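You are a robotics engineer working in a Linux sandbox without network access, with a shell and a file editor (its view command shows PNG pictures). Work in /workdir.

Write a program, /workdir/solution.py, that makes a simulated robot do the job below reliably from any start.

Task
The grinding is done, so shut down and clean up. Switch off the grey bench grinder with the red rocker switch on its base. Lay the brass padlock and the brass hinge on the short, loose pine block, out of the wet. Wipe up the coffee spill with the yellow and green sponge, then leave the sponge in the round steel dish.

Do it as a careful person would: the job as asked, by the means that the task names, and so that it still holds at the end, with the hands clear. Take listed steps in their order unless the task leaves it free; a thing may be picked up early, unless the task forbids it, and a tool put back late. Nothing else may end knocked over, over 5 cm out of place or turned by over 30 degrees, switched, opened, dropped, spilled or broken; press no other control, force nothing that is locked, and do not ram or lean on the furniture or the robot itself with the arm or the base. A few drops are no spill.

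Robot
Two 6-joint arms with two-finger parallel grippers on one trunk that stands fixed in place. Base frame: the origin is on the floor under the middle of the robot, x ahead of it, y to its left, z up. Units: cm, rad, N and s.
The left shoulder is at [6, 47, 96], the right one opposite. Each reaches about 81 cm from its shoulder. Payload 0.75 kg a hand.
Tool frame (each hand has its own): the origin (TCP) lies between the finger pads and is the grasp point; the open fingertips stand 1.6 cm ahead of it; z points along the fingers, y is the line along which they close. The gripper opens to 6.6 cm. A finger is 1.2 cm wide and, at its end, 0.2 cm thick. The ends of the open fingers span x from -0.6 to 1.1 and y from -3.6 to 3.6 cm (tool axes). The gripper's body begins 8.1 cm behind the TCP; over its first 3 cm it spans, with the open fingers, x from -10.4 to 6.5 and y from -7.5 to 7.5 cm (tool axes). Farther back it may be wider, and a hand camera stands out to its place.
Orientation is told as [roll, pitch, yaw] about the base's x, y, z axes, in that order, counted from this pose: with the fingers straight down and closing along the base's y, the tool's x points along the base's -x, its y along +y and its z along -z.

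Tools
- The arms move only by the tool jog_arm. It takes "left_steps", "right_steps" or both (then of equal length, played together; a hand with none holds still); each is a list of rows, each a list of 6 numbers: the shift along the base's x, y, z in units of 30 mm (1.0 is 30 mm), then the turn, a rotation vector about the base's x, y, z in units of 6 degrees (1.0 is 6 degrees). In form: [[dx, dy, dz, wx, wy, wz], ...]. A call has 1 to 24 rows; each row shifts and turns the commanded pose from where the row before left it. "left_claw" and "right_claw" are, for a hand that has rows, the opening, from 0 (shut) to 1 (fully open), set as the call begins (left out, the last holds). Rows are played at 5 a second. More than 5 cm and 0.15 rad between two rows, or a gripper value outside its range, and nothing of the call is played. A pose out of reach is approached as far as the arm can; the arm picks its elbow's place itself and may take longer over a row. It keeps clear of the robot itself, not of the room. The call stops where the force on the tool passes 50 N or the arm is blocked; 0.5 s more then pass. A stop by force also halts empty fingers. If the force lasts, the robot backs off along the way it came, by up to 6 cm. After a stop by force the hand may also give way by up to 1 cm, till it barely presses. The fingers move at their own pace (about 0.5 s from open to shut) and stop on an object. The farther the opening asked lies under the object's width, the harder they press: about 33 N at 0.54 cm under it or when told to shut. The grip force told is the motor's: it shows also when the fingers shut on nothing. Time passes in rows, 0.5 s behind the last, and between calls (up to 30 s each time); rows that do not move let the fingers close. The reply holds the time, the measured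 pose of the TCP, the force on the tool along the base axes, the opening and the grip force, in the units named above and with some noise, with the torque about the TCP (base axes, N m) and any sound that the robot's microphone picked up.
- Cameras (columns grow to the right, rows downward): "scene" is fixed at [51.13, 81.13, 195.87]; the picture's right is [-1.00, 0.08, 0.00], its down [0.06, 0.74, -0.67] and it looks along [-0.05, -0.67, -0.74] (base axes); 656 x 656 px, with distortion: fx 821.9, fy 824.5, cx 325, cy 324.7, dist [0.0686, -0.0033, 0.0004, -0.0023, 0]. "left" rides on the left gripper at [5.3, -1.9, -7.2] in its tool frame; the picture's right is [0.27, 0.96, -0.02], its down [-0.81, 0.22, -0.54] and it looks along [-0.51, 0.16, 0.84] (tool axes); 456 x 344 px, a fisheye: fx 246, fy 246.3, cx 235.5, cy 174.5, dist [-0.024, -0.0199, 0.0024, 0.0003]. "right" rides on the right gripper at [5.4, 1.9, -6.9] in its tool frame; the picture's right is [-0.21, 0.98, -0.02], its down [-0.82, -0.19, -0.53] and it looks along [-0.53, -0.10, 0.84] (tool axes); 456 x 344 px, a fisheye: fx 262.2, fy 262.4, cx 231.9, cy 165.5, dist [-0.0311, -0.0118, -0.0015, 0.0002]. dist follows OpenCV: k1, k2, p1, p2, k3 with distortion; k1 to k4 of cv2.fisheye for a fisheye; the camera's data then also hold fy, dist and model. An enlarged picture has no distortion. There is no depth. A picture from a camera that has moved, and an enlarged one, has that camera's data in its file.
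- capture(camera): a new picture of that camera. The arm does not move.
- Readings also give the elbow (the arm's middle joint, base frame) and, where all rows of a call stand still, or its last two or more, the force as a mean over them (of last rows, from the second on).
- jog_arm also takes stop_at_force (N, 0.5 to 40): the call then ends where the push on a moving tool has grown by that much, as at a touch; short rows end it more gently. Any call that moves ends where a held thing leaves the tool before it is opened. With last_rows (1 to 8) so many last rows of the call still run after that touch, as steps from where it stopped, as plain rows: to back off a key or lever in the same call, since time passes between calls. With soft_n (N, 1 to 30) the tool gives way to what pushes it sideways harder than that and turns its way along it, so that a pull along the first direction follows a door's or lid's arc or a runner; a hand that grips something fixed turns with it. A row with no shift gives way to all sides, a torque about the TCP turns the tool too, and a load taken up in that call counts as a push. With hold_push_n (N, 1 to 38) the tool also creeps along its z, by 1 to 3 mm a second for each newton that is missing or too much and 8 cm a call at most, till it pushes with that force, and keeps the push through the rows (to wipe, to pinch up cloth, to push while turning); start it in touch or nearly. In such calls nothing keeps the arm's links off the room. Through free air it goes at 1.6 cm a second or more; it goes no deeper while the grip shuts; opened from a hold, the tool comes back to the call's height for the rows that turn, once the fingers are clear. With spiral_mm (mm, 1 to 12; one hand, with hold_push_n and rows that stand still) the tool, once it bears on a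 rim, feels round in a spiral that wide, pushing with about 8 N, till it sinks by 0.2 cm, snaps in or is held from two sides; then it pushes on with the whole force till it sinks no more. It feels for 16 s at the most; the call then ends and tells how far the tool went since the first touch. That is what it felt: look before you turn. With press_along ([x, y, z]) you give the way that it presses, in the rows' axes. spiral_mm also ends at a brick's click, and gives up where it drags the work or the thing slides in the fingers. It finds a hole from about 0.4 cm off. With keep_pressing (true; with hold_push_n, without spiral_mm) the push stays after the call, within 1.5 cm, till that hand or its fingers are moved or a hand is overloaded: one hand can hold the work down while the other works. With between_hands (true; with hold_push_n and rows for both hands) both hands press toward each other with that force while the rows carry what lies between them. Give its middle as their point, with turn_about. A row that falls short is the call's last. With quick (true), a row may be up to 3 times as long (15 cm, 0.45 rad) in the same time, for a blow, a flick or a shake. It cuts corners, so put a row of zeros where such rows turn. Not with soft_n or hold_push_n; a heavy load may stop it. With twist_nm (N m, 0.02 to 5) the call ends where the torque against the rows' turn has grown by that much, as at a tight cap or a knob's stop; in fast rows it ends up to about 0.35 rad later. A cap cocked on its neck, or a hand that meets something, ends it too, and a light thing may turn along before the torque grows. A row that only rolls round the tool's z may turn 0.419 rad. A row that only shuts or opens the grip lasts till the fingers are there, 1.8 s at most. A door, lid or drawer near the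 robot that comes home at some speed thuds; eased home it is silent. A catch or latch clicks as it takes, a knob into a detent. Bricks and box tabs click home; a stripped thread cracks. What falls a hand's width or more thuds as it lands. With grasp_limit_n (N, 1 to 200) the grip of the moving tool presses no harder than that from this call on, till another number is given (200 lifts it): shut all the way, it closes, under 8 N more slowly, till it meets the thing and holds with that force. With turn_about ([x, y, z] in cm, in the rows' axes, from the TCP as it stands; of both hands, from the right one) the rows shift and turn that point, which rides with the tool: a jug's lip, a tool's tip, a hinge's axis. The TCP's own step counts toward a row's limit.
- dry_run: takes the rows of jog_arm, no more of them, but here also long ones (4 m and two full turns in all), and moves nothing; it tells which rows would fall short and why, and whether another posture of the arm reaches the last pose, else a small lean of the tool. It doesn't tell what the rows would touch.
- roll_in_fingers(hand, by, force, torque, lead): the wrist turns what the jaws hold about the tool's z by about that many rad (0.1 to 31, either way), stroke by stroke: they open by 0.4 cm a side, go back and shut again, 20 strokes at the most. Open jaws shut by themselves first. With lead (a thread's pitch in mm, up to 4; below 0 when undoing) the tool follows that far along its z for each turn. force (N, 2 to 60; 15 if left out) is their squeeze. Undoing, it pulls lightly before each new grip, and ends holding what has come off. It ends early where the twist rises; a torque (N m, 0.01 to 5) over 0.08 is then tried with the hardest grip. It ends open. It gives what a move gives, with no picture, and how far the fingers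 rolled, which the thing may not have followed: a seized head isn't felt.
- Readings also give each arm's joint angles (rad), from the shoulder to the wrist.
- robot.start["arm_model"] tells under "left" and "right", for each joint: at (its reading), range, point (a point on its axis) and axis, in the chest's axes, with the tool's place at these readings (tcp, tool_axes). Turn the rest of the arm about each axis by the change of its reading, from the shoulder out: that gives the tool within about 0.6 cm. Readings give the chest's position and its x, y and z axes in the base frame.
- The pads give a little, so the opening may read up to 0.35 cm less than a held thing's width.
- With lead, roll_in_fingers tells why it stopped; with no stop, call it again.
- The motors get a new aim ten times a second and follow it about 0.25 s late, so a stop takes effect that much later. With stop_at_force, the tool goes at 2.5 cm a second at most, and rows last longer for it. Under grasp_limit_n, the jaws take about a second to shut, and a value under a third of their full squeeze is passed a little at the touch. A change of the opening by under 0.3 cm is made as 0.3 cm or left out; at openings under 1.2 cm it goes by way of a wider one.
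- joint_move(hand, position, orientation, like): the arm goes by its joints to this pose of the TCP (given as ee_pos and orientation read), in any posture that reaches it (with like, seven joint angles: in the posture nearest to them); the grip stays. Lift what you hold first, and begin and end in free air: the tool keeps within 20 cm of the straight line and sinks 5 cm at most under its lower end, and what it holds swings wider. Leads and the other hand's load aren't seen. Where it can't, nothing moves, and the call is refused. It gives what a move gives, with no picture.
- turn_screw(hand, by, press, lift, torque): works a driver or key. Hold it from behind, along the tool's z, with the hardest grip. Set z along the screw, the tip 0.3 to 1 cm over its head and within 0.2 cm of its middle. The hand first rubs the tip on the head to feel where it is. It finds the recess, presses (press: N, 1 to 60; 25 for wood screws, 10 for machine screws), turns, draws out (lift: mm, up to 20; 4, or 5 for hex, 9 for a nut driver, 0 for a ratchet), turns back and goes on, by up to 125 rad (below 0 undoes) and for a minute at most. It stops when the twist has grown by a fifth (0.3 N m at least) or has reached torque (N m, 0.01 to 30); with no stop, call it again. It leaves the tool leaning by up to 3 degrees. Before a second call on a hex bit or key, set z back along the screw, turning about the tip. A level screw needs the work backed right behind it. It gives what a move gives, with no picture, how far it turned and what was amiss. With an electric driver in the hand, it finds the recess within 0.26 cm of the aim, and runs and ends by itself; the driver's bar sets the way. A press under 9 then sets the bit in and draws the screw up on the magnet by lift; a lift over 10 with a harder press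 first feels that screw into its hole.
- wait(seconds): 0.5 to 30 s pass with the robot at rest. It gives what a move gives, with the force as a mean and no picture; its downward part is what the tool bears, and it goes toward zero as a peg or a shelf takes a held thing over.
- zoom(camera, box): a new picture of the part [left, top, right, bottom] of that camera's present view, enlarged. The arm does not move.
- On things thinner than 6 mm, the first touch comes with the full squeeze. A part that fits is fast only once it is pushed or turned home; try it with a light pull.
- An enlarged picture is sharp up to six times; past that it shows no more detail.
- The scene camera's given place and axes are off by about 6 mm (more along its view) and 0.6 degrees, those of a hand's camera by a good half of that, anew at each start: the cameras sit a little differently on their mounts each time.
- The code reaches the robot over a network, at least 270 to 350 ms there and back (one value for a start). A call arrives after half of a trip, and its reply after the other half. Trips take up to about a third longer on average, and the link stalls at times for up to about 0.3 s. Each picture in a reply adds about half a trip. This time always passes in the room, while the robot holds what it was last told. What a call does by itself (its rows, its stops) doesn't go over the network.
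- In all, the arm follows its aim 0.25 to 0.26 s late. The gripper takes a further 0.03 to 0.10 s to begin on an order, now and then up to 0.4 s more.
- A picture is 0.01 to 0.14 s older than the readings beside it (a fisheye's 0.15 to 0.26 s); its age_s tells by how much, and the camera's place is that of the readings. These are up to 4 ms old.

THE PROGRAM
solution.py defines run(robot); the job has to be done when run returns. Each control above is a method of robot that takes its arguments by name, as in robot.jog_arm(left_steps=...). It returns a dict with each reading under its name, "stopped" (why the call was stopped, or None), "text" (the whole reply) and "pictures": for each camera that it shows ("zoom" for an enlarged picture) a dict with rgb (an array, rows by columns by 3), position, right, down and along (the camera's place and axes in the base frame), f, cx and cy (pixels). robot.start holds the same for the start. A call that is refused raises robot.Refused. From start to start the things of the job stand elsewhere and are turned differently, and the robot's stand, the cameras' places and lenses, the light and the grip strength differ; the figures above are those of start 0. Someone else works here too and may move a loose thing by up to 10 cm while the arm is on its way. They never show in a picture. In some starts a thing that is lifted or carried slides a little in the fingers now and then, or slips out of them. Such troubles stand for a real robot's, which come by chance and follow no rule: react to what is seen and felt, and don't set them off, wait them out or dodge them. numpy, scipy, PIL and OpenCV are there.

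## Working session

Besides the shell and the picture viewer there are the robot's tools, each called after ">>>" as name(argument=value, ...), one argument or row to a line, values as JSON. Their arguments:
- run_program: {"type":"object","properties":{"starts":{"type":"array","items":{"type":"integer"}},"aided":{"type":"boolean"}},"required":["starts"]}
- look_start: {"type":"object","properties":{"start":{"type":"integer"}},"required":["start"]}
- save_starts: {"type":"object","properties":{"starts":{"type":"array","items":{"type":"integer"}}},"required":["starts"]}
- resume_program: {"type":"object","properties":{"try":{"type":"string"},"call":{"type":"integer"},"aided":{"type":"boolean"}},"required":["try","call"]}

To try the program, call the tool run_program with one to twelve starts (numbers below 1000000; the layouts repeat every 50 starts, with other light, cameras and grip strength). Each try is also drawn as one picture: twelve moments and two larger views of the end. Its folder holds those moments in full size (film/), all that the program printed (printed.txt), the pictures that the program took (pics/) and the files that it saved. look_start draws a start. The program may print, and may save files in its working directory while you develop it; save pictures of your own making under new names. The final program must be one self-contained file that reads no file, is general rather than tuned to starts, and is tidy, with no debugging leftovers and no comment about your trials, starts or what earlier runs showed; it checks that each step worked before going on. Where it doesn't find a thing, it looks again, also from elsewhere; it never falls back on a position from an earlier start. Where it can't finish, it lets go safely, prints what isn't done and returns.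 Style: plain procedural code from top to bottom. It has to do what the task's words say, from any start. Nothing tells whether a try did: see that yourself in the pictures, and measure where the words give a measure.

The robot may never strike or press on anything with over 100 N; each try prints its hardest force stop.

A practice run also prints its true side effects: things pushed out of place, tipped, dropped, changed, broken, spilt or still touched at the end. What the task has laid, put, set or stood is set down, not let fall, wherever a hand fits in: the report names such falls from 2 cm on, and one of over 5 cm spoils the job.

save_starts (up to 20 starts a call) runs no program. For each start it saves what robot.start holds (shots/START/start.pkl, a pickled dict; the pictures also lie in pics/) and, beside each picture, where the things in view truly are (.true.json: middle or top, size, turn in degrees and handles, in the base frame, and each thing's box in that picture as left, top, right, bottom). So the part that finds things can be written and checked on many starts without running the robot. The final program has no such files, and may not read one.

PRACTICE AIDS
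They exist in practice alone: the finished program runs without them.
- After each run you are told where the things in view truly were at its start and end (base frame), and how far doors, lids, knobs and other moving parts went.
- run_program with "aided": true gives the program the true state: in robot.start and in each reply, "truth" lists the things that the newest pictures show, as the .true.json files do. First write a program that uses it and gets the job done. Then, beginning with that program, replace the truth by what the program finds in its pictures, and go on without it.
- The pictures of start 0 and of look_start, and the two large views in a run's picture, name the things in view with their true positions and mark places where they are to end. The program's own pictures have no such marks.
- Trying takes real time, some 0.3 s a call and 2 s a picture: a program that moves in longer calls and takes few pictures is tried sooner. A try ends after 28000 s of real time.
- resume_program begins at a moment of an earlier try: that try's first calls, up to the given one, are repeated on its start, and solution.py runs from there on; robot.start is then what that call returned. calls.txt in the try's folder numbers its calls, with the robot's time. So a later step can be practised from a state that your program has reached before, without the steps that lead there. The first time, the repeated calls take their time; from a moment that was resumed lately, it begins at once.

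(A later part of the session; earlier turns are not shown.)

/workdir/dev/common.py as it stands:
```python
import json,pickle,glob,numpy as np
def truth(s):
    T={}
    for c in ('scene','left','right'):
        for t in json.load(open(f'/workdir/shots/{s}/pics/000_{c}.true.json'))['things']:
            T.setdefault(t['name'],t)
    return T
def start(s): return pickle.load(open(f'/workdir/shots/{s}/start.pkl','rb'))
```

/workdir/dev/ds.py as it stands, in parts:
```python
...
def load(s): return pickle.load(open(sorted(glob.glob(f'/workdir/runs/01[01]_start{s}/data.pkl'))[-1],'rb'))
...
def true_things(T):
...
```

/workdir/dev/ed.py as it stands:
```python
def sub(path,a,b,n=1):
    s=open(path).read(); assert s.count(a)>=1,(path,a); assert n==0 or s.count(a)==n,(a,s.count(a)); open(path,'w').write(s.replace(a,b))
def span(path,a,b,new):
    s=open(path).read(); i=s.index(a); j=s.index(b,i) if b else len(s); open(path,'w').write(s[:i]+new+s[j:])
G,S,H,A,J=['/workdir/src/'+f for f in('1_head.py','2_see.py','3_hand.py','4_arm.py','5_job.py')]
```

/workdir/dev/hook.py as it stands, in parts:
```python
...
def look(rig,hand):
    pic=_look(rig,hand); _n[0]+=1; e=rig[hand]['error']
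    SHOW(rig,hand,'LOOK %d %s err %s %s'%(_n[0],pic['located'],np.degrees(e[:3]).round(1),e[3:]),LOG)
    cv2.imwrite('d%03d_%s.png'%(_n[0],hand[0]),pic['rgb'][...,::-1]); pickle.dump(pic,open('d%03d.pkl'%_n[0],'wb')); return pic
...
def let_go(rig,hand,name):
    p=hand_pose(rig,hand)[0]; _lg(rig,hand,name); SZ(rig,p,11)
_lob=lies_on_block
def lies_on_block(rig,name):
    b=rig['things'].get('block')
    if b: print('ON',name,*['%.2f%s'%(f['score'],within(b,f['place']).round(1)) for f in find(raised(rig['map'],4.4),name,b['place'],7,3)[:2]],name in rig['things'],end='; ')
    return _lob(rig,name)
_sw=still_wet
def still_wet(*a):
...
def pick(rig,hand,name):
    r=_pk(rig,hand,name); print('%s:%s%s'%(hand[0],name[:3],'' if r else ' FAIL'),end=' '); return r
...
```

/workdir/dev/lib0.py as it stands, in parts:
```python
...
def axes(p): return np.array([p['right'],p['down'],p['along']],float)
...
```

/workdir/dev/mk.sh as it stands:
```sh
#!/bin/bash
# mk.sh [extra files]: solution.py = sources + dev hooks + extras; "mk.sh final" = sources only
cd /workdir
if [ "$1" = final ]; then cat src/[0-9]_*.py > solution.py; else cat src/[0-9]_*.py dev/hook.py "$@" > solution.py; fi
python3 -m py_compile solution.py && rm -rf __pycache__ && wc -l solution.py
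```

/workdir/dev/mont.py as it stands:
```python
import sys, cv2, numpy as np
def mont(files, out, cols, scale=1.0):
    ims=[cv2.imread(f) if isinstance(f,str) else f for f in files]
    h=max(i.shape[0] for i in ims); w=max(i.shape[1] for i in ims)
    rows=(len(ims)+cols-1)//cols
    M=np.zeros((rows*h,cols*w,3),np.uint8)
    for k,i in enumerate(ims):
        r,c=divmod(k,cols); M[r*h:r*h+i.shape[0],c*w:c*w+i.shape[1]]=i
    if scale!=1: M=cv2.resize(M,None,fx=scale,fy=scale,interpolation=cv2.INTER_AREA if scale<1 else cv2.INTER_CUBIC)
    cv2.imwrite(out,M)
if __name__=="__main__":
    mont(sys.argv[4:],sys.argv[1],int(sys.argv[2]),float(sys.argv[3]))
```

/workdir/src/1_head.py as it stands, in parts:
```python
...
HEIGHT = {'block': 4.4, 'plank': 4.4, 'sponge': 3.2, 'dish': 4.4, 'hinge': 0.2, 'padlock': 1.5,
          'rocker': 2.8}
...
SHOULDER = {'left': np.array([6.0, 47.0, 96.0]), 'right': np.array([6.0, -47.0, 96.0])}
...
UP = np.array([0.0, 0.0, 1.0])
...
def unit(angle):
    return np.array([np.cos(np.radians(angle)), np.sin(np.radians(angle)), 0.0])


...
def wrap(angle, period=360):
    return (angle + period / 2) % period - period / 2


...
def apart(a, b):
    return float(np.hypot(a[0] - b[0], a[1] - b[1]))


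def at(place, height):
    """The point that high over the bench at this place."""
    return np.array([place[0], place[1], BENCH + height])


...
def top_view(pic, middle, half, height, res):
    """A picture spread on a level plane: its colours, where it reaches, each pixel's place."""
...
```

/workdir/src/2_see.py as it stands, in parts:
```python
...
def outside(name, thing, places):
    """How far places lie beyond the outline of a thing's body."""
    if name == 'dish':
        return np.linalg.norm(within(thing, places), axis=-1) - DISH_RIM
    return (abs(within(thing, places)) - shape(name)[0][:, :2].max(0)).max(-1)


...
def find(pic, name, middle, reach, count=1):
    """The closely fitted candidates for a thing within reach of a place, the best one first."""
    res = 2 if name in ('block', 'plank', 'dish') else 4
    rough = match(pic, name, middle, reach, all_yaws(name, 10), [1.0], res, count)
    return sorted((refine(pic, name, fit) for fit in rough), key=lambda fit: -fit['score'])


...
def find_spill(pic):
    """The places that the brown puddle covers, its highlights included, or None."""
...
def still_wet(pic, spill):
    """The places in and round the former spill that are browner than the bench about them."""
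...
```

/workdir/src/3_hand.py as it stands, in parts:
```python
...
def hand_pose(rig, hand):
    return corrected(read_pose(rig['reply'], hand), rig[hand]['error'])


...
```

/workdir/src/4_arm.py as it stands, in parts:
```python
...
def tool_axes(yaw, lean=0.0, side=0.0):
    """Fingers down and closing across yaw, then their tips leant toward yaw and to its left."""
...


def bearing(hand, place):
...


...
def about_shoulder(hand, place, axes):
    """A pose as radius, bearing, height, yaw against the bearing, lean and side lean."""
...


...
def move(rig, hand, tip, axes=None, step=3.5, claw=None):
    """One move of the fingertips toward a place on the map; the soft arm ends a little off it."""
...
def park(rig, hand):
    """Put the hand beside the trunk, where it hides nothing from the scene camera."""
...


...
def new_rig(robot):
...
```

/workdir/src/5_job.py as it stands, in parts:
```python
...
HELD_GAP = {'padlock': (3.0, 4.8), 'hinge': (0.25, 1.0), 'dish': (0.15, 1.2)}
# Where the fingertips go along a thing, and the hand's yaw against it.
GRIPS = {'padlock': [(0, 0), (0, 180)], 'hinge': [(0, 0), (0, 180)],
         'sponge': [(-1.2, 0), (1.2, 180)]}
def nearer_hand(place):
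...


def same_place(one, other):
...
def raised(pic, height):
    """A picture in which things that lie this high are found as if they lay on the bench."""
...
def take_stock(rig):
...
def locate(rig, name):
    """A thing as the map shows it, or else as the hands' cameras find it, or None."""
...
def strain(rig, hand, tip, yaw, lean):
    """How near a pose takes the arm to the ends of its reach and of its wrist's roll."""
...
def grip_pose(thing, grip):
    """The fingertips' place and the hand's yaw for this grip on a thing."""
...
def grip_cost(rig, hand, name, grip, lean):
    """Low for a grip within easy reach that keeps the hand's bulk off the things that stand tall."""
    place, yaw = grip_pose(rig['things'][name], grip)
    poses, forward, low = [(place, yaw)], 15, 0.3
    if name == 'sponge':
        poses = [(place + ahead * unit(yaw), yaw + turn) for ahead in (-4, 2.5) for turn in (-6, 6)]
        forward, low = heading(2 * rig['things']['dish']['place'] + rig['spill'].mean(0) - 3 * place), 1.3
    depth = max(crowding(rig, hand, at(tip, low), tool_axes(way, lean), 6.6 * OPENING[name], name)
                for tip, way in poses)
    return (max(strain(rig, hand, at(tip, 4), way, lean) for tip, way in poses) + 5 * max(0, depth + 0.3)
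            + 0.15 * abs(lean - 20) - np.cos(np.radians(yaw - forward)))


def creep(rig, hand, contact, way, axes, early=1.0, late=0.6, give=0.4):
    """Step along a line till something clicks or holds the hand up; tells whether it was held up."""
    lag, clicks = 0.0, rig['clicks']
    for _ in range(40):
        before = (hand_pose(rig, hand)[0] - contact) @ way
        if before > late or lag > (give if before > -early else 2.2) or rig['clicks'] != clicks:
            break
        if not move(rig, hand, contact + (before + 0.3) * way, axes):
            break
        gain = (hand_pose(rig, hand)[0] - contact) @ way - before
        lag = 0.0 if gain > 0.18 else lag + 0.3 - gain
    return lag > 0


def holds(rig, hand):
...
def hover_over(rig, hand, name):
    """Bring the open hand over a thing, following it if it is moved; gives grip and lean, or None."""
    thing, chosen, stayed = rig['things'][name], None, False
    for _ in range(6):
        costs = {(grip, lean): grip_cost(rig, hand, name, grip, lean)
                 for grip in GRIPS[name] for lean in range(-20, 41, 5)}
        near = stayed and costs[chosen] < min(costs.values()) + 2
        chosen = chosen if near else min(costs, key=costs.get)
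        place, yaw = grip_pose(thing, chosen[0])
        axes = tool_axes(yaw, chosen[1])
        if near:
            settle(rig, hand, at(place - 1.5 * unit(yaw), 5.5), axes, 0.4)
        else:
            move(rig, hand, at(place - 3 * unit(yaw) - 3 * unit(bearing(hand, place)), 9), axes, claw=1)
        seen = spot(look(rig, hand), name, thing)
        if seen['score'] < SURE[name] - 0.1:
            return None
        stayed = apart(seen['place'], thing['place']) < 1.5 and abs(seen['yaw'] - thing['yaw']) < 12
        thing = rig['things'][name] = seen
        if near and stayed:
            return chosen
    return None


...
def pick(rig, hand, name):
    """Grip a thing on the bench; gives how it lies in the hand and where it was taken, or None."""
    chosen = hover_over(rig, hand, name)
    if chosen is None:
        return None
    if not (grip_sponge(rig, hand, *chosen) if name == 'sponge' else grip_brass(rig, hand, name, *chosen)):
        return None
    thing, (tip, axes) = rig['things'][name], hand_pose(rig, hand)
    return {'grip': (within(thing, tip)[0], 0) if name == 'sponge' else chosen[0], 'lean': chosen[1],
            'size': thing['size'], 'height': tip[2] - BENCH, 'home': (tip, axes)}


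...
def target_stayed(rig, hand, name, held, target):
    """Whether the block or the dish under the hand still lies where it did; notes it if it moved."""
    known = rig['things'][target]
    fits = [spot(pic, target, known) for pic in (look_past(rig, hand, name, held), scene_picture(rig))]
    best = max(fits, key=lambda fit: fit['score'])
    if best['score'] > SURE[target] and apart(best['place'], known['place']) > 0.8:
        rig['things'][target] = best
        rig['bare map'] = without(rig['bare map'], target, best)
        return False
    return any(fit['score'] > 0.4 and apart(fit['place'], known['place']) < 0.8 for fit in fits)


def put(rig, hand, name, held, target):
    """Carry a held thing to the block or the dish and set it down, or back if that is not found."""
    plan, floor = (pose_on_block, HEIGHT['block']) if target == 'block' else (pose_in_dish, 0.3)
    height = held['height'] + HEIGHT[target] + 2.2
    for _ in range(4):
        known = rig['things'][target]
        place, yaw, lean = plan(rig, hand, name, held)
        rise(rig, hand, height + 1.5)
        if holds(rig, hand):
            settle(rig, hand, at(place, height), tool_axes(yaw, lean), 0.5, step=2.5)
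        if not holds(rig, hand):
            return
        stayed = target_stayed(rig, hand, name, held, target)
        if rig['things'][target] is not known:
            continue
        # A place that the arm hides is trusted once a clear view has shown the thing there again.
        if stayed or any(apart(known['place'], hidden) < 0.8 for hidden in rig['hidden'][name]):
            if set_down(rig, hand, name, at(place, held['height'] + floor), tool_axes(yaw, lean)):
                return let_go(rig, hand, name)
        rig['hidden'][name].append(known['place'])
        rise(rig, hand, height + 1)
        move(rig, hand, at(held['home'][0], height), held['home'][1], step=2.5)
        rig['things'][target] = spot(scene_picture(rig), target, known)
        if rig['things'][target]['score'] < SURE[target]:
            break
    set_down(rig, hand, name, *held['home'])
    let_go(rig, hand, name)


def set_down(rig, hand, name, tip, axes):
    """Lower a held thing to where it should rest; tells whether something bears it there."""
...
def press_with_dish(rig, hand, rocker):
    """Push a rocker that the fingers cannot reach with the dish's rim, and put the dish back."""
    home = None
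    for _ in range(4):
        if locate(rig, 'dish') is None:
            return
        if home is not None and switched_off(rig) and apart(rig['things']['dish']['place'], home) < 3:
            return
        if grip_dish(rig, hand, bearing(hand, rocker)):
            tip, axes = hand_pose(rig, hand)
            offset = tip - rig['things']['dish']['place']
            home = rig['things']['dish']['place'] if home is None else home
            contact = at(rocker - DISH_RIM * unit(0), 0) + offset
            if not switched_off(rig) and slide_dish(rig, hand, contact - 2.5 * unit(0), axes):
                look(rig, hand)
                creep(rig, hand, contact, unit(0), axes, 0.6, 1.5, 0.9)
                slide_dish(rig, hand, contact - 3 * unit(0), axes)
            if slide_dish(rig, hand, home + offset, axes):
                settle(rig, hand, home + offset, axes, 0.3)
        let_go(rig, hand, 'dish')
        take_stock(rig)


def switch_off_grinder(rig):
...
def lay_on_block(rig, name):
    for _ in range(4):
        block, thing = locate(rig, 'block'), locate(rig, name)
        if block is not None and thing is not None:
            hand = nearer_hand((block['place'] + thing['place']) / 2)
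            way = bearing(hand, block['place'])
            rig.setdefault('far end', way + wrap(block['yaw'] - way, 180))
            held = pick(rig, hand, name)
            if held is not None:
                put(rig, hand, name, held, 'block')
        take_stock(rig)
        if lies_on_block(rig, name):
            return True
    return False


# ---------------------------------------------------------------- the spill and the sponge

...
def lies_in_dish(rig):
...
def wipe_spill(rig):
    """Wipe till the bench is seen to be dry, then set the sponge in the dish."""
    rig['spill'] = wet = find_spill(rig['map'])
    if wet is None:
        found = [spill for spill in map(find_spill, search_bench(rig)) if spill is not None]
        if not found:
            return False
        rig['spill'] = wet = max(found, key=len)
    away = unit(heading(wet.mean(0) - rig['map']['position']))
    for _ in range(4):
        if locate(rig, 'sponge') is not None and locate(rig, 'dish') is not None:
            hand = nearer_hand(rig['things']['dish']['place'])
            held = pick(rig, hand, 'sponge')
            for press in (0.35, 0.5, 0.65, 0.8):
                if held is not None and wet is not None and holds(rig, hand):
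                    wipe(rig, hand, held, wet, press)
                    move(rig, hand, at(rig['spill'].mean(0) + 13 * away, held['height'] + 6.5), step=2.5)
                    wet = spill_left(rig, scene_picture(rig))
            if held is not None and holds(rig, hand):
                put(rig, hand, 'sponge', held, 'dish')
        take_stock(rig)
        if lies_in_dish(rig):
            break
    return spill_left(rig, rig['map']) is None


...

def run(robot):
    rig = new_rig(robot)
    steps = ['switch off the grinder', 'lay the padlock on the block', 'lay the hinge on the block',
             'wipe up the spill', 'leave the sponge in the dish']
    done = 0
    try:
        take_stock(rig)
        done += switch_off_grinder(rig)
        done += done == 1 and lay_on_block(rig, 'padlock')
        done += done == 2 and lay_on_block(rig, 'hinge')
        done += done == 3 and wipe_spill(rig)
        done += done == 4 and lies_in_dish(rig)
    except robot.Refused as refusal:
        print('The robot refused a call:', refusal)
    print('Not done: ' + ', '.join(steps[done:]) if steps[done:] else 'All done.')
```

View /workdir/dev/m1.png

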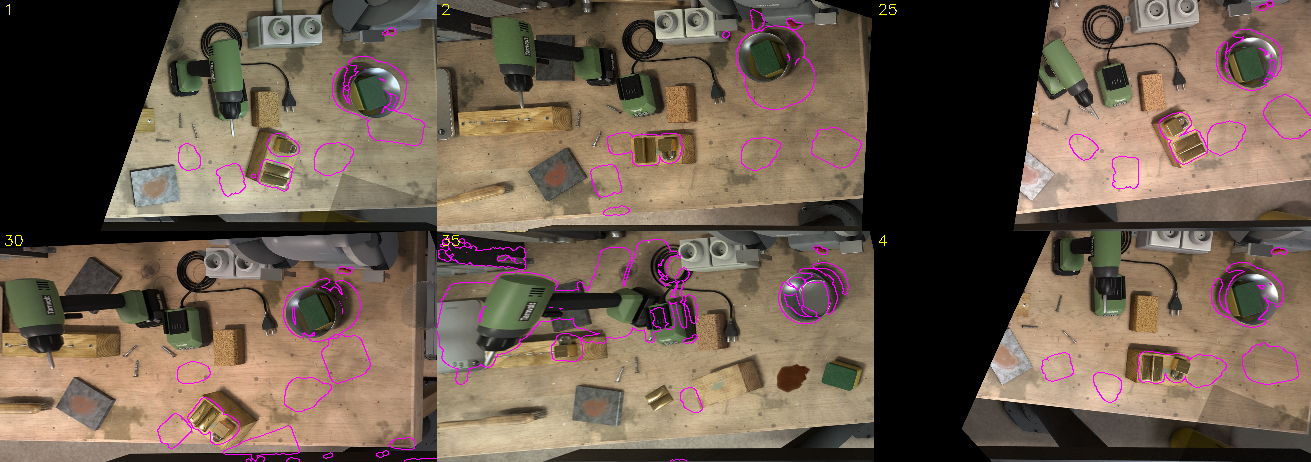

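```bash
cd /workdir && python3 - <<'E'
exec(open('dev/ed.py').read())
sub(J,'''def creep(''','''def grip_costs(rig, hand, name):
    return {(grip, lean): grip_cost(rig, hand, name, grip, lean)
            for grip in GRIPS[name] for lean in range(-20, 41, 5)}


def best_hand(rig, name, target):
    """The hand that takes a thing most easily and still reaches the place that it goes to."""
    goal = at(rig['things'][target]['place'], 6)
    return min(SHOULDER, key=lambda hand: min(grip_costs(rig, hand, name).values())
               + strain(rig, hand, goal + 2 * unit(bearing(hand, goal)), bearing(hand, goal), 35)
               + 0.05 * apart(goal, SHOULDER[hand]))


def creep(''')
sub(J,'''        costs = {(grip, lean): grip_cost(rig, hand, name, grip, lean)
                 for grip in GRIPS[name] for lean in range(-20, 41, 5)}
''','''        costs = grip_costs(rig, hand, name)
''')
sub(J,"hand = nearer_hand((block['place'] + thing['place']) / 2)","hand = best_hand(rig, name, 'block')")
sub(J,"hand = nearer_hand(rig['things']['dish']['place'])","hand = best_hand(rig, 'sponge', 'dish')")
sub(J,"apart(best['place'], known['place']) > 0.8","not same_place(best, known)")
sub(J,"fit['score'] > 0.4 and apart(fit['place'], known['place']) < 0.8","fit['score'] > 0.4 and same_place(fit, known)")
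sub(J,"apart(known['place'], hidden) < 0.8","same_place(known, hidden)")
sub(J,"append(known['place'])","append(known)")
E
cat > dev/t31.py <<'E'
exec(open('/workdir/dev/ds.py').read())
def drill(s):
    T={**truth(s),**truth(s+50)}
    if 'driver chuck' not in T: return None
    c=np.array(T['driver chuck']['centre']); y=T['cordless driver']['yaw']+90 if 'cordless driver' in T else 190
    return np.array([np.r_[c+k*unit(y),r] for k,r in((8,.4),(6,.4),(3,1.5),(0,2.3),(-4,3),(-8,3))])
BULK=np.array([[-8.4,0,-11,2.5],[-8.4,0,-13.5,2.5],[-5,0,-13,2.5]]+[[x,y,-12.5,2.5] for x in(-2,4) for y in(-6,0,6)]+[[0,0,-17,4],[0,0,-21.6,4]])
def gap(D,tip,axes):
    P=BULK[:,:3]@axes.T+tip; return (np.linalg.norm(P[:,None]-D[:,:3],axis=2)-BULK[:,3:]-D[:,3]).min()
def path(D,h,a,b):
    a,b=about_shoulder(h,*a),about_shoulder(h,*b)
    return min(gap(D,SHOULDER[h]*[1,1,0]+w[0]*unit(w[1])+w[2]*UP,tool_axes(w[1]+w[3],w[4],w[5])) for w in np.linspace(a,b,25))
for s in range(40):
    T={k:{'place':at(v[0],0),'yaw':v[1]} for k,v in true_things({**truth(s),**truth(s+50)}).items()}
    r=at(T.pop('rocker')['place'],2.8); D=drill(s)
    rig={'things':T,'left':{'error':np.zeros(6),'seat':np.array([5.05,-1.9,-8.8])},'right':{'error':np.zeros(6),'seat':np.array([5.15,1.9,-8.5])},'spill':((T['sponge']['place']+T['block']['place'])/2)[None]}
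    out='%d'%s
    for n in GRIPS:
        h=best_hand(rig,n,'dish' if n=='sponge' else 'block'); C=grip_costs(rig,h,n); g,l=min(C,key=C.get)
        way=bearing(h,T['block']['place']); rig.setdefault('far end',way+wrap(T['block']['yaw']-way,180))
        p,y=grip_pose(T[n],g); held={'grip':g,'lean':l,'size':1}
        q,y2,l2=(pose_in_dish if n=='sponge' else pose_on_block)(rig,h,n,held)
        pk=np.array([9.0,np.sign(SHOULDER[h][1])*21,108.5]); K=(pk,tool_axes(bearing(h,pk))); A=tool_axes(y,l); B=tool_axes(y2,l2)
        W=[K,(at(p-3*unit(y)-3*unit(bearing(h,p)),9),A),(at(p-1.5*unit(y),5.5),A),(at(p,.3),A),(at(p,8.5),A),(at(q,7),B),(at(q,11),B),K]
        out+=' %s'%h[0]
        st=strain(rig,h,at(q,6.4),y2,l2)
        if C[g,l]>2.5 or st>2.5: out+='(cost %.1f,%.1f)'%(C[g,l],st)
        if D is not None:
            G=[path(D,h,a,b) for a,b in zip(W,W[1:])]
            if min(G)<3: out+='(drill %.1f@%d)'%(min(G),np.argmin(G))
    print(out,end=' | ')
E
python3 dev/t31.py; echo; sleep 200; cat /tmp/t26.txt
```

```text
0 l(drill -0.3@3) l r | 1 l(drill 2.2@3) l r | 2 l(drill 1.1@3) l r | 3 l l r | 4 l l r | 5 l l r | 6 l l r | 7 l l r | 8 l l r | 9 l l r | 10 l l r | 11 l l r | 12 l l r | 13 l l r | 14 l l r | 15 l l r | 16 l l r | 17 l l r | 18 l l r | 19 l l r | 20 l l r | 21 l l r | 22 l l r | 23 l l r | 24 l l r | 25 l(drill 1.2@3) l r | 26 l l l(cost 3.1,0.0) | 27 l l r | 28 l l l | 29 l l r | 30 l(drill 1.9@3) l r | 31 l l r | 32 l l r | 33 l l r | 34 l l r | 35 l l r | 36 l l r | 37 l l r | 38 l l r | 39 l l l | 
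```

```bash
cd /workdir && python3 - <<'E'
exec(open('dev/ed.py').read())
sub(J,"0.15 * abs(lean - 20)","0.15 * abs(lean - LEAN[name])")
sub(J,"# Where the fingertips go along","LEAN = {'padlock': 30, 'hinge': 25, 'sponge': 20}  # a leant hand stays back from what stands beyond\n# Where the fingertips go along")
E
python3 dev/t31.py; echo; cat /tmp/t26.txt
```

```text
0 l(drill 1.5@3) l r | 1 l(drill 2.5@4) l r | 2 l(drill 0.5@4) l r | 3 l l r | 4 l l r | 5 l l r | 6 l l r | 7 l l r | 8 l l r | 9 l l r | 10 l l r | 11 l l r | 12 l l r | 13 l l r | 14 l l r | 15 l l r | 16 l l r | 17 l l r | 18 l l r | 19 l l r | 20 l l r | 21 l l r | 22 l l r | 23 l l r | 24 l l r | 25 l l r | 26 l l l(cost 3.1,0.0) | 27 l l r | 28 l l l | 29 l l r | 30 l l r | 31 l l r | 32 l l r | 33 l l r | 34 l l r | 35 l l r | 36 l l r | 37 l l r | 38 l l r | 39 l l l | 
```

```bash
cd /workdir && python3 - <<'E'
exec(open('dev/ed.py').read())
span(J,'def lies_on_block','# ---------------------------------------------------------------- the spill','''def score_on_block(pic, name, block):
    """How well a picture shows a brass part lying on the block, safely within its edges."""
    fits = find(raised(pic, HEIGHT['block']), name, block['place'], 7, 3)
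    return fits[0]['score'] if outside('block', block, fits[0]['place']) < -1 else 0


def lies_on_block(rig, name):
    """Whether a part lies on the block; a hand takes a closer look where the map leaves a doubt."""
    block, elsewhere = locate(rig, 'block'), rig['things'].get(name)
    if block is None:
        return False
    shown = score_on_block(rig['map'], name, block) > 0.6
    if shown == (elsewhere is None):
        return shown
    hand = nearer_hand(block['place'])
    way = bearing(hand, block['place'])
    move(rig, hand, at(block['place'] - 6 * unit(way), 13), tool_axes(way, 15), claw=1)
    score = score_on_block(look(rig, hand), name, block)
    park(rig, hand)
    return score > (0.7 if elsewhere is None else max(0.7, elsewhere['score'] - 0.15))


def lay_on_block(rig, name):
    for attempt in range(5):
        if lies_on_block(rig, name):
            return True
        if attempt == 2:
            rig['things'].pop(name, None)  # the map may mistake it, so let the hands look for it
        if 'block' in rig['things'] and locate(rig, name) is not None:
            hand, block = best_hand(rig, name, 'block'), rig['things']['block']
            way = bearing(hand, block['place'])
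            rig.setdefault('far end', way + wrap(block['yaw'] - way, 180))
            held = pick(rig, hand, name)
            if held is not None:
                put(rig, hand, name, held, 'block')
        take_stock(rig)
    return lies_on_block(rig, name)


''')
span(J,'def run(robot)',None,'''def empty_hands(rig):
    """Put back what a hand still holds, and take the hands away."""
    for hand in SHOULDER:
        if holds(rig, hand) and 'taken' in rig[hand]:
            name, tip, axes = rig[hand]['taken']
            set_down(rig, hand, name, tip, axes)
            let_go(rig, hand, name)
        park(rig, hand)


def do_job(rig, done):
    """Take the steps in their order, each only when the one before is seen to have worked."""
    take_stock(rig)
    done['switch off the grinder'] = switch_off_grinder(rig)
    if not done['switch off the grinder']:
        return
    for name in ('padlock', 'hinge'):
        done[f'lay the {name} on the block'] = lay_on_block(rig, name)
        if not done[f'lay the {name} on the block']:
            return
    done['wipe up the spill'] = wipe_spill(rig)
    done['leave the sponge in the dish'] = lies_in_dish(rig)
    for name in ('padlock', 'hinge'):
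        done[f'lay the {name} on the block'] = lay_on_block(rig, name)


def run(robot):
    rig = new_rig(robot)
    done = dict.fromkeys(['switch off the grinder', 'lay the padlock on the block',
                          'lay the hinge on the block', 'wipe up the spill',
                          'leave the sponge in the dish'], False)
    try:
        do_job(rig, done)
    except robot.Refused as refusal:
        print('The robot refused a call:', refusal)
    empty_hands(rig)
    left = [step for step in done if not done[step]]
    print('Not done: ' + ', '.join(left) if left else 'All done.')
''')
sub(J,'''    thing, (tip, axes) = rig['things'][name], hand_pose(rig, hand)
''','''    thing, (tip, axes) = rig['things'].pop(name), hand_pose(rig, hand)
    rig[hand]['taken'] = name, tip, axes
''')
sub(J,'''            offset = tip - rig['things']['dish']['place']
''','''            rig[hand]['taken'] = 'dish', tip, axes
            offset = tip - rig['things']['dish']['place']
''')
span('dev/hook.py','_lob=lies_on_block','_sw=still_wet','''_sob=score_on_block
def score_on_block(pic,name,b):
    r=_sob(pic,name,b); print('%s%s%.2f'%('HAND ' if 'located' in pic else '',name[0].upper(),r),end=' '); return r
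_sb=search_bench
def search_bench(rig): print('SEARCH',end=' '); return _sb(rig)
''')
E
dev/mk.sh; cat /tmp/t26.txt
```

```text
1443 solution.py
```

>>> run_program(
  starts=[35,21,68,83,28,15],
)

```text
start 35: the program ran to its end; ended at 465 s after 262 calls; force stops 0; side effects: none; picture: runs/034_start35/film.png
truly, at the start (base frame, cm): bench grinder switch middle [85.1, -35.5, 88.6], turned to 7.0 degrees (shut -7.0, open 7.0); padlock middle [39.1, 6.5, 86.5], turned -29.0 degrees; pine block middle [44.5, -6.3, 88.0], turned 109.0 degrees; hinge middle [38.3, 17.3, 86.1], turned -149.0 degrees; sponge middle [46.7, -41.0, 87.4]; steel parts dish middle [71.1, -32.7, 88.0], turned -16.0 degrees; thick screw middle [50.1, 24.8, 86.1], turned 6.0 degrees; sanding block middle [60.3, -0.8, 87.3], turned 4.0 degrees; bench charger plug middle [60.7, -5.8, 86.5], turned -90.0 degrees; thick screw middle [47.2, 29.9, 86.1], turned -19.0 degrees; bench battery charger middle [63.2, 11.0, 88.3], turned -78.0 degrees; steel plate middle [37.3, 36.8, 86.2], turned -98.0 degrees; thick screw middle [60.5, 20.8, 86.1], turned 9.0 degrees; driver chuck middle [57.1, 32.2, 104.8], turned to 0.0 degrees (shut 0.0, open 360.0)
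truly, at the end (base frame, cm): bench grinder switch middle [85.1, -35.5, 88.6], turned to -7.0 degrees (shut -7.0, open 7.0); padlock middle [44.7, -9.7, 90.9], turned 18.0 degrees; pine block middle [44.5, -6.3, 88.0], turned 109.0 degrees; hinge middle [42.1, -4.3, 91.1], turned -160.0 degrees; sponge middle [64.3, -32.7, 87.8]; steel parts dish middle [64.2, -32.6, 88.0], turned -12.0 degrees; steel plate middle [37.3, 36.8, 86.2], turned -98.0 degrees; thick screw middle [47.2, 29.9, 86.1], turned -19.0 degrees
truly, parts that move: bench grinder switch turns from -7 (shut) to 7 (open) degrees: 7 at the start, -7 to 7 on the way, -7 at the end; driver chuck turns from 0 (shut) to 360 (open) degrees: 0 at the start, 0 to 0 on the way, 0 at the end; bench grinder wheels turns from 0 (shut) to 180 (open) degrees: 580261 at the start, 580261 to 1.89615e+06 on the way, 1.89615e+06 at the end; right started screw slides from 0 (shut) to 22 (open) mm: 0 at the start, 0 to 0 on the way, 0 at the end; driver trigger slides from 0 (shut) to 7 (open) mm: -0 at the start, -0 to -0 on the way, -0 at the end; middle started screw slides from 0 (shut) to 22 (open) mm: 0 at the start, 0 to 0 on the way, 0 at the end; left started screw slides from 0 (shut) to 22 (open) mm: 0 at the start, 0 to 0 on the way, 0 at the end; kitchen scale tare button slides from 0 (shut) to 2 (open) mm: -0 at the start, -0 to -0 on the way, -0 at the end
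dish0 dish1 P0.51 HAND P0.00 SEARCH l:pad T1 P0.97 H0.60 l:hin T1 H0.75 |2.3/-2 3.9/-1 r:spo wet 0; T1 g0.27 g0.38 g0.34 g0.00 wet 0; P0.98 H0.75 All done.

start 21: the program ran to its end; ended at 376 s after 220 calls; force stops 0; side effects: none; picture: runs/034_start21/film.png
truly, at the start (base frame, cm): bench grinder switch middle [81.3, -31.4, 88.4], turned to 7.0 degrees (shut -7.0, open 7.0); padlock middle [41.9, 20.6, 86.3], turned -162.0 degrees; pine block middle [40.7, 0.2, 87.8], turned -77.0 degrees; hinge middle [33.4, 12.0, 85.9], turned -110.0 degrees; sponge middle [56.2, -31.8, 87.2]; steel parts dish middle [64.0, -15.2, 87.8], turned 170.0 degrees; sanding block middle [57.9, 4.2, 87.1], turned 2.0 degrees; thick screw middle [51.0, 26.2, 85.9], turned 41.0 degrees; bench battery charger middle [61.1, 15.8, 88.1], turned -80.0 degrees; thick screw middle [57.0, 26.1, 85.9], turned 41.0 degrees; bench charger plug middle [60.5, -3.7, 86.3], turned -88.0 degrees; driver chuck middle [60.6, 29.9, 104.6], turned to 0.0 degrees (shut 0.0, open 360.0); thick screw middle [51.3, 37.3, 85.9], turned -35.0 degrees; driver trigger middle [67.4, 28.9, 100.2], slid to -0.0 (shut 0.0, open 0.7); cordless driver middle [69.6, 28.6, 98.5], turned 82.0 degrees; steel plate middle [34.1, 46.1, 86.0], turned -58.0 degrees
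truly, at the end (base frame, cm): bench grinder switch middle [81.3, -31.4, 88.4], turned to -7.0 degrees (shut -7.0, open 7.0); padlock middle [41.9, -3.6, 90.7], turned -92.0 degrees; pine block middle [40.7, 0.2, 87.8], turned -77.0 degrees; hinge middle [40.5, 1.9, 90.3], turned -77.0 degrees; sponge middle [64.2, -15.2, 87.6]; steel parts dish middle [64.0, -15.2, 87.8], turned 170.0 degrees; steel plate middle [34.1, 46.1, 86.0], turned -58.0 degrees
truly, parts that move: bench grinder switch turns from -7 (shut) to 7 (open) degrees: 7 at the start, -7 to 7 on the way, -7 at the end; driver chuck turns from 0 (shut) to 360 (open) degrees: 0 at the start, 0 to 0 on the way, 0 at the end; driver trigger slides from 0 (shut) to 7 (open) mm: -0 at the start, -0 to -0 on the way, -0 at the end; bench grinder wheels turns from 0 (shut) to 180 (open) degrees: 542180 at the start, 542180 to 1.03991e+06 on the way, 1.03991e+06 at the end; right started screw slides from 0 (shut) to 22 (open) mm: 0 at the start, 0 to 0 on the way, 0 at the end; driver pack gauge button slides from 0 (shut) to 2 (open) mm: -0 at the start, -0 to -0 on the way, -0 at the end
P0.00 l:pad T1 P1.18 H0.00 l:hin STOP in rise t150 l [34.65 13.04  7.94] r44.4 ylS [-19.9  24.2   0.4] W40.4 F [-1.  2. -1.] gap 0.0 25.4 ['stopped in row 7 (left hand): the held thing left the tool; the commanded pose is now the measured one']
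H0.46 l:hin T1 H1.09 |1.9/7 2.7/-2 4.2/-2 r:spo wet 0; T1 g0.00 wet 0; P1.15 H1.09 All done.

start 68: the program ran to its end; ended at 395 s after 232 calls; force stops 0; side effects: none; picture: runs/034_start68/film.png
truly, at the start (base frame, cm): bench grinder switch middle [80.9, -20.3, 89.5], turned to 7.0 degrees (shut -7.0, open 7.0); padlock middle [35.7, 23.9, 87.5], turned -32.0 degrees; pine block middle [38.5, 8.9, 88.9], turned 155.0 degrees; hinge middle [31.2, 41.5, 87.0], turned 12.0 degrees; sponge middle [35.4, -18.4, 88.3]; steel parts dish middle [63.8, -15.4, 88.9], turned 179.0 degrees; sanding block middle [59.0, 16.2, 88.2], turned 0.0 degrees; bench charger plug middle [62.0, 5.5, 87.4], turned -81.0 degrees; thick screw middle [49.4, 38.0, 87.0], turned -21.0 degrees; bench battery charger middle [62.7, 27.7, 89.2], turned -82.0 degrees
truly, at the end (base frame, cm): bench grinder switch middle [80.9, -20.3, 89.5], turned to -7.0 degrees (shut -7.0, open 7.0); padlock middle [41.6, 7.0, 91.9], turned 154.0 degrees; pine block middle [37.9, 9.1, 88.9], turned 156.0 degrees; hinge middle [33.1, 11.0, 91.4], turned 154.0 degrees; sponge middle [56.4, -12.8, 88.7]; steel parts dish middle [56.3, -12.6, 88.9], turned -180.0 degrees
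truly, parts that move: bench grinder switch turns from -7 (shut) to 7 (open) degrees: 7 at the start, -7 to 7 on the way, -7 at the end; bench grinder wheels turns from 0 (shut) to 180 (open) degrees: 644238 at the start, 644238 to 1.80401e+06 on the way, 1.80401e+06 at the end; driver chuck turns from 0 (shut) to 360 (open) degrees: 0 at the start, 0 to 0 on the way, 0 at the end; right started screw slides from 0 (shut) to 22 (open) mm: 0 at the start, 0 to 0 on the way, 0 at the end; driver trigger slides from 0 (shut) to 7 (open) mm: -0 at the start, -0 to -0 on the way, -0 at the end; driver pack gauge button slides from 0 (shut) to 2 (open) mm: -0 at the start, -0 to -0 on the way, -0 at the end; left started screw slides from 0 (shut) to 22 (open) mm: 0 at the start, 0 to 0 on the way, 0 at the end; middle started screw slides from 0 (shut) to 22 (open) mm: 0 at the start, 0 to 0 on the way, 0 at the end
dish0 dish1 P0.00 l:pad T1 P1.12 H0.52 l:hin T1 H1.10 |2.1/0 3.9/2 r:spo wet 0; T1 g0.00 wet 2; P1.12 H1.10 All done.

start 83: the program ran to its end; ended at 267 s after 151 calls; force stops 0; side effects: sponge was laid on the spill, not wiped over it; picture: runs/034_start83/film.png
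truly, at the start (base frame, cm): bench grinder switch middle [76.7, -23.4, 89.4], turned to 7.0 degrees (shut -7.0, open 7.0); padlock middle [45.7, 26.3, 87.3], turned 109.0 degrees; pine block middle [37.5, 13.1, 88.8], turned 34.0 degrees; hinge middle [36.3, 29.2, 86.9], turned -140.0 degrees; sponge middle [47.3, -34.5, 88.2]; steel parts dish middle [56.5, -18.8, 88.8], turned -130.0 degrees; sanding block middle [54.5, 13.8, 88.1], turned 12.0 degrees; bench charger plug middle [55.9, 7.3, 87.3], turned -89.0 degrees; measuring jug middle [65.4, -56.6, 97.8], turned -87.0 degrees; bench battery charger middle [60.5, 25.4, 89.1], turned -84.0 degrees; thick screw middle [49.7, 40.2, 86.9], turned -46.0 degrees; steel plate middle [33.1, 49.5, 87.0], turned -98.0 degrees
truly, at the end (base frame, cm): bench grinder switch middle [76.7, -23.4, 89.4], turned to -7.0 degrees (shut -7.0, open 7.0); padlock middle [41.5, 15.4, 91.7], turned 35.0 degrees; pine block middle [37.5, 13.2, 88.8], turned 34.0 degrees; hinge middle [33.1, 9.7, 91.3], turned -145.0 degrees; sponge middle [47.3, -34.5, 88.2]; steel parts dish middle [56.5, -18.8, 88.8], turned -130.0 degrees; steel plate middle [33.1, 49.5, 87.0], turned -98.0 degrees
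truly, parts that move: bench grinder switch turns from -7 (shut) to 7 (open) degrees: 7 at the start, -7 to 7 on the way, -7 at the end; bench grinder wheels turns from 0 (shut) to 180 (open) degrees: 657788 at the start, 657788 to 972319 on the way, 972319 at the end; driver trigger slides from 0 (shut) to 7 (open) mm: -0 at the start, -0 to -0 on the way, -0 at the end; driver chuck turns from 0 (shut) to 360 (open) degrees: 0 at the start, 0 to 0 on the way, 0 at the end; driver pack gauge button slides from 0 (shut) to 2 (open) mm: -0 at the start, -0 to -0 on the way, -0 at the end; right started screw slides from 0 (shut) to 22 (open) mm: 0 at the start, 0 to 0 on the way, 0 at the end; middle started screw slides from 0 (shut) to 22 (open) mm: 0 at the start, 0 to 0 on the way, 0 at the end; left started screw slides from 0 (shut) to 22 (open) mm: 0 at the start, 0 to 0 on the way, 0 at the end
P0.00 l:pad T1 P0.94 H0.00 HAND H0.28 SEARCH l:hin T1 H1.01 SEARCH P0.93 H1.01 Not done: wipe up the spill, leave the sponge in the dish

start 28: the program ran to its end; ended at 390 s after 239 calls; force stops 0; side effects: none; picture: runs/034_start28/film.png
truly, at the start (base frame, cm): bench grinder switch middle [81.8, 25.9, 89.7], turned to 7.0 degrees (shut -7.0, open 7.0); padlock middle [45.3, 75.7, 87.7], turned 128.0 degrees; pine block middle [32.2, 56.5, 89.1], turned -175.0 degrees; hinge middle [28.4, 65.7, 87.3], turned -82.0 degrees; sponge middle [43.2, 11.0, 88.6]; steel parts dish middle [58.4, 33.1, 89.2], turned -179.0 degrees; measuring jug middle [74.9, -20.6, 98.2], turned -46.0 degrees
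truly, at the end (base frame, cm): bench grinder switch middle [81.8, 25.9, 89.8], turned to -7.0 degrees (shut -7.0, open 7.0); padlock middle [36.1, 57.0, 92.1], turned -173.0 degrees; pine block middle [31.8, 56.5, 89.1], turned -174.0 degrees; hinge middle [28.9, 56.4, 91.7], turned 5.0 degrees; sponge middle [58.5, 32.4, 89.0]; steel parts dish middle [58.3, 32.4, 89.2], turned 176.0 degrees
truly, parts that move: bench grinder switch turns from -7 (shut) to 7 (open) degrees: 7 at the start, -7 to 7 on the way, -7 at the end; bench grinder wheels turns from 0 (shut) to 180 (open) degrees: 527942 at the start, 527942 to 1.40936e+06 on the way, 1.40936e+06 at the end; driver chuck turns from 0 (shut) to 360 (open) degrees: 0 at the start, 0 to 0 on the way, 0 at the end; driver trigger slides from 0 (shut) to 7 (open) mm: -0 at the start, -0 to -0 on the way, -0 at the end; middle workbench drawer slides from 0 (shut) to 515 (open) mm: 0 at the start, 0 to 0 on the way, 0 at the end
dish1 P0.00 l:pad T1 P1.10 H0.49 l:hin T1 H1.07 |1.9/-3 4.1/1 l:spo STOP in wipe t308 l [43.21 34.18  0.9 ] r39.4 ylS [-19.5  19.8   0.3] W34.7 F [-1. -2.  1.] gap 3.82 6.7 ['stopped in row 4 (left hand): the held thing left the tool; the commanded pose is now the measured one']
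STOP in wipe t318 l [39.52 30.47  0.92] r37.4 ylS [-20.1  20.2  -0.6] W32.3 F [-1.  0.  2.] gap 3.79 8.1 ['stopped in row 5 (left hand): the held thing left the tool; the commanded pose is now the measured one']
STOP in wipe t335 l [36.76 30.33  1.03] r35.0 ylS [-20.4  19.8  -3. ] W30.1 F [-2.  1.  2.] gap 3.84 6.6 ['stopped in row 7 (left hand): the held thing left the tool; the commanded pose is now the measured one']
STOP in wipe t345 l [38.75 35.6   0.87] r34.7 ylS [-19.1  20.    0.7] W30.3 F [ 2. -0.  3.] gap 3.77 6.9 ['stopped in row 5 (left hand): the held thing left the tool; the commanded pose is now the measured one']
wet 0; T1 g0.00 wet 0; P1.09 H1.08 All done.

start 15: the program ran to its end; ended at 398 s after 255 calls; force stops 0; side effects: none; picture: runs/034_start15/film.png
truly, at the start (base frame, cm): bench grinder switch middle [80.2, -28.1, 89.7], turned to 7.0 degrees (shut -7.0, open 7.0); padlock middle [49.8, 25.1, 87.7], turned -32.0 degrees; pine block middle [39.0, 9.1, 89.1], turned 61.0 degrees; hinge middle [41.4, 39.8, 87.3], turned 64.0 degrees; sponge middle [57.1, -28.7, 88.6]; steel parts dish middle [64.4, -11.8, 89.2], turned -10.0 degrees; sanding block middle [57.6, 9.0, 88.4], turned 16.0 degrees; bench charger plug middle [60.9, 4.0, 87.6], turned -97.0 degrees; thick screw middle [59.1, 29.5, 87.2], turned -5.0 degrees; thick screw middle [56.8, 34.5, 87.2], turned 11.0 degrees
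truly, at the end (base frame, cm): bench grinder switch middle [80.2, -28.1, 89.7], turned to -7.0 degrees (shut -7.0, open 7.0); padlock middle [36.4, -4.5, 92.1], turned -119.0 degrees; pine block middle [38.2, -0.7, 89.1], turned 60.0 degrees; hinge middle [40.7, 3.2, 91.7], turned 61.0 degrees; sponge middle [65.0, -12.8, 89.0]; steel parts dish middle [64.7, -12.4, 89.2], turned -5.0 degrees
truly, parts that move: bench grinder switch turns from -7 (shut) to 7 (open) degrees: 7 at the start, -7 to 7 on the way, -7 at the end; bench grinder wheels turns from 0 (shut) to 180 (open) degrees: 535833 at the start, 535833 to 1.38332e+06 on the way, 1.38332e+06 at the end; driver chuck turns from 0 (shut) to 360 (open) degrees: 0 at the start, 0 to 0 on the way, 0 at the end; driver trigger slides from 0 (shut) to 7 (open) mm: -0 at the start, -0 to -0 on the way, -0 at the end; right started screw slides from 0 (shut) to 22 (open) mm: 0 at the start, 0 to 0 on the way, 0 at the end; middle started screw slides from 0 (shut) to 22 (open) mm: 0 at the start, 0 to 0 on the way, 0 at the end; left started screw slides from 0 (shut) to 22 (open) mm: 0 at the start, 0 to 0 on the way, 0 at the end
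dish1 P0.00 l:pad T0 T1 P0.86 H0.00 l:hin T1 H1.17 |1.6/-3 3.3/3 4.1/3 r:spo wet 10; wet 10; wet 10; wet 11; T1 g0.34 g0.15 g0.01 wet 21; P0.87 H1.18 Not done: wipe up the spill
```

```bash
cd /workdir && cat /tmp/t26.txt; cat > dev/t32.py <<'E'
exec(open('/workdir/dev/ds.py').read())
ims=[]
def M(s,i): return pickle.load(open(sorted(glob.glob('/workdir/runs/034_start%d/map*.pkl'%s))[i],'rb'))
def tv(m,p,h,z=0): return cv2.resize(top_view(m,p,h,z,200/h)[0][...,::-1],(400,400))
ims.append(tv(M(35,-1),(44.5,-7),11,4.4))
ims.append(cv2.resize(cv2.imread(sorted(glob.glob('/workdir/runs/034_start35/d*_z.png'))[-3]),(400,400)))
ims.append(tv(M(83,-1),(42,-12),25))
F=sorted(glob.glob('/workdir/runs/034_start15/map*.pkl')); print([f[-7:-4] for f in F])
for i in range(len(F)):
    sp0=find_spill(M(15,i))
    if sp0 is not None: sp=sp0; last=i; print(i,len(sp),sp.mean(0))
    else: break
c=sp.mean(0)
for i in (0,last,-1):
    im=tv(M(15,i),c,14)
    if i==-1:
        for p in still_wet(M(15,i),sp): cv2.circle(im,tuple(((p-c)[:2]*200/14+200).astype(int).tolist()),1,(255,0,255))
    ims.append(im)
mont(ims,'/workdir/dev/m1.png',3)
E
python3 dev/t32.py; grep -nE '^> (pick|pose_on|creep|spot block)' runs/034_start35/log.txt | cut -c1-140
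```

```text
sponge int 80 true 9:0.95 59:0.98 15:1.14 78:1.16 64:1.17 1:1.17 76:1.19 20:1.25 73:1.25 | false 0:0.00/1.50 1:0.00/1.17 2:0.00/1.62 3:0.00/1.27 4:0.00/1.30 5:0.00/1.47
sponge str 18 true 1:1.30 33:1.40 4:1.42 25:1.46 29:1.47 28:1.47 19:1.49 0:1.52 35:1.55 | false 3:0.00/1.56 29:0.00/1.47 10:0.00/1.65 37:0.00/1.66 19:0.00/1.49 39:0.00/1.62
dish int 80 true 76:1.00 69:1.10 58:1.11 8:1.13 64:1.16 19:1.19 14:1.24 1:1.25 87:1.26 | false 68:0.85/1.34 62:0.82/1.42 83:0.76/1.39 30:0.76/1.34 77:0.75/1.30 17:0.74/1.31
dish str 18 true 19:1.28 21:1.33 1:1.36 2:1.36 37:1.37 33:1.37 25:1.38 35:1.39 27:1.40 | false 30:0.76/1.40 2:0.74/1.36 33:0.73/1.37 26:0.73/1.40 35:0.69/1.39 28:0.68/1.41
block int 80 true 64:0.90 69:0.94 71:0.95 60:0.97 11:0.99 35:1.00 68:1.01 57:1.01 26:1.02 | false 60:0.89/0.97 66:0.74/1.22 11:0.73/0.99 28:0.72/1.30 77:0.72/1.12 56:0.71/1.35
block str 18 true 35:1.01 19:1.08 26:1.13 37:1.13 21:1.22 29:1.23 27:1.27 1:1.29 10:1.29 | false 21:0.74/1.22 28:0.72/1.38 0:0.70/1.36 4:0.69/1.42 1:0.64/1.29 30:0.64/1.37
hinge int 80 true 5:0.41! 83:0.48! 18:0.49! 71:0.58 21:0.72 31:0.72 64:0.74 67:0.75 35:0.76 | false 60:0.85/1.23 25:0.83/0.97 36:0.80/0.97 79:0.80/1.18 86:0.80/0.99 58:0.79/1.13
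hinge str 18 true 21:0.82 35:0.87 10:0.93 1:0.95 0:0.96 26:1.02 29:1.03 25:1.04 4:1.05 | false 39:0.82/1.05 25:0.81/1.04 19:0.73/1.23 29:0.70/1.03 3:0.69/1.43 37:0.68/1.17
padlock int 80 true 35:0.30! 85:0.51 67:0.53 5:0.62 38:0.62 60:0.66 72:0.69 17:0.70 12:0.70 | false 84:0.62/0.87 3:0.58/1.20 78:0.56/1.19 82:0.54/1.14 61:0.53/0.87 70:0.53/0.96
padlock str 18 true 35:0.43! 19:0.84 26:0.84 4:0.90 0:0.90 2:0.91 30:0.92 27:0.92 25:1.00 | false 3:0.64/1.34 1:0.53/1.03 39:0.51/1.30 4:0.46/0.90 0:0.45/0.90 37:0.42/1.03

real	7m35.367s
user	12m43.350s
sys	0m12.360s
['001', '009', '015', '017', '020', '026', '029', '037', '038', '039', '040', '042', '051']
0 999 [ 41.7  -12.76  86.  ]
1 993 [ 41.71 -12.77  86.  ]
2 1151 [ 41.69 -13.06  86.  ]
3 1135 [ 41.68 -13.04  86.  ]
4 1143 [ 41.66 -13.05  86.  ]
5 1158 [ 41.69 -13.07  86.  ]
6 1154 [ 41.68 -13.06  86.  ]
47:> creep ended [-0.12 -0.02  0.08] clicks 1
105:> creep ended [ 0.06 -0.01  0.33] clicks 1
107:> pick left padlock -> {gri=(0,180) lea=30 siz=0.96 hei=0.58 hom=([38.2  4.4 86.6],arr3)}
108:> pose_on_block left padlock -> ([ 45.7 -12.1  86. ],288.70,45)
113:> spot block -> {pla=[44.6 -8.4 86. ] yaw=108.70 siz=0.98 sco=0.24}
114:> spot block -> {pla=[44.1 -7.4 86. ] yaw=108.70 siz=0.98 sco=0.92}
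121:> creep ended [0.04 0.06 1.33] clicks 1
147:> creep ended [ 0.15 -0.11  0.47] clicks 1
149:> pick left hinge -> {gri=(0,180) lea=25 siz=0.88 hei=0.91 hom=([39.1 16.6 86.9],arr3)}
150:> pose_on_block left hinge -> ([43.  -4.5 86. ],290.00,25)
155:> spot block -> {pla=[53.6  0.6 86. ] yaw=185.30 siz=0.94 sco=0.39}
156:> spot block -> {pla=[44.  -7.4 86. ] yaw=108.70 siz=0.98 sco=1.02}
163:> creep ended [-0.01 -0.04  1.14] clicks 1
199:> pick right sponge -> {gri=(-1.37,0) lea=20 siz=0.96 hei=1.32 hom=([ 46.8 -41.6  87.3],arr3)}
250:> creep ended [ 0.    0.01 -0.19] clicks 1
```

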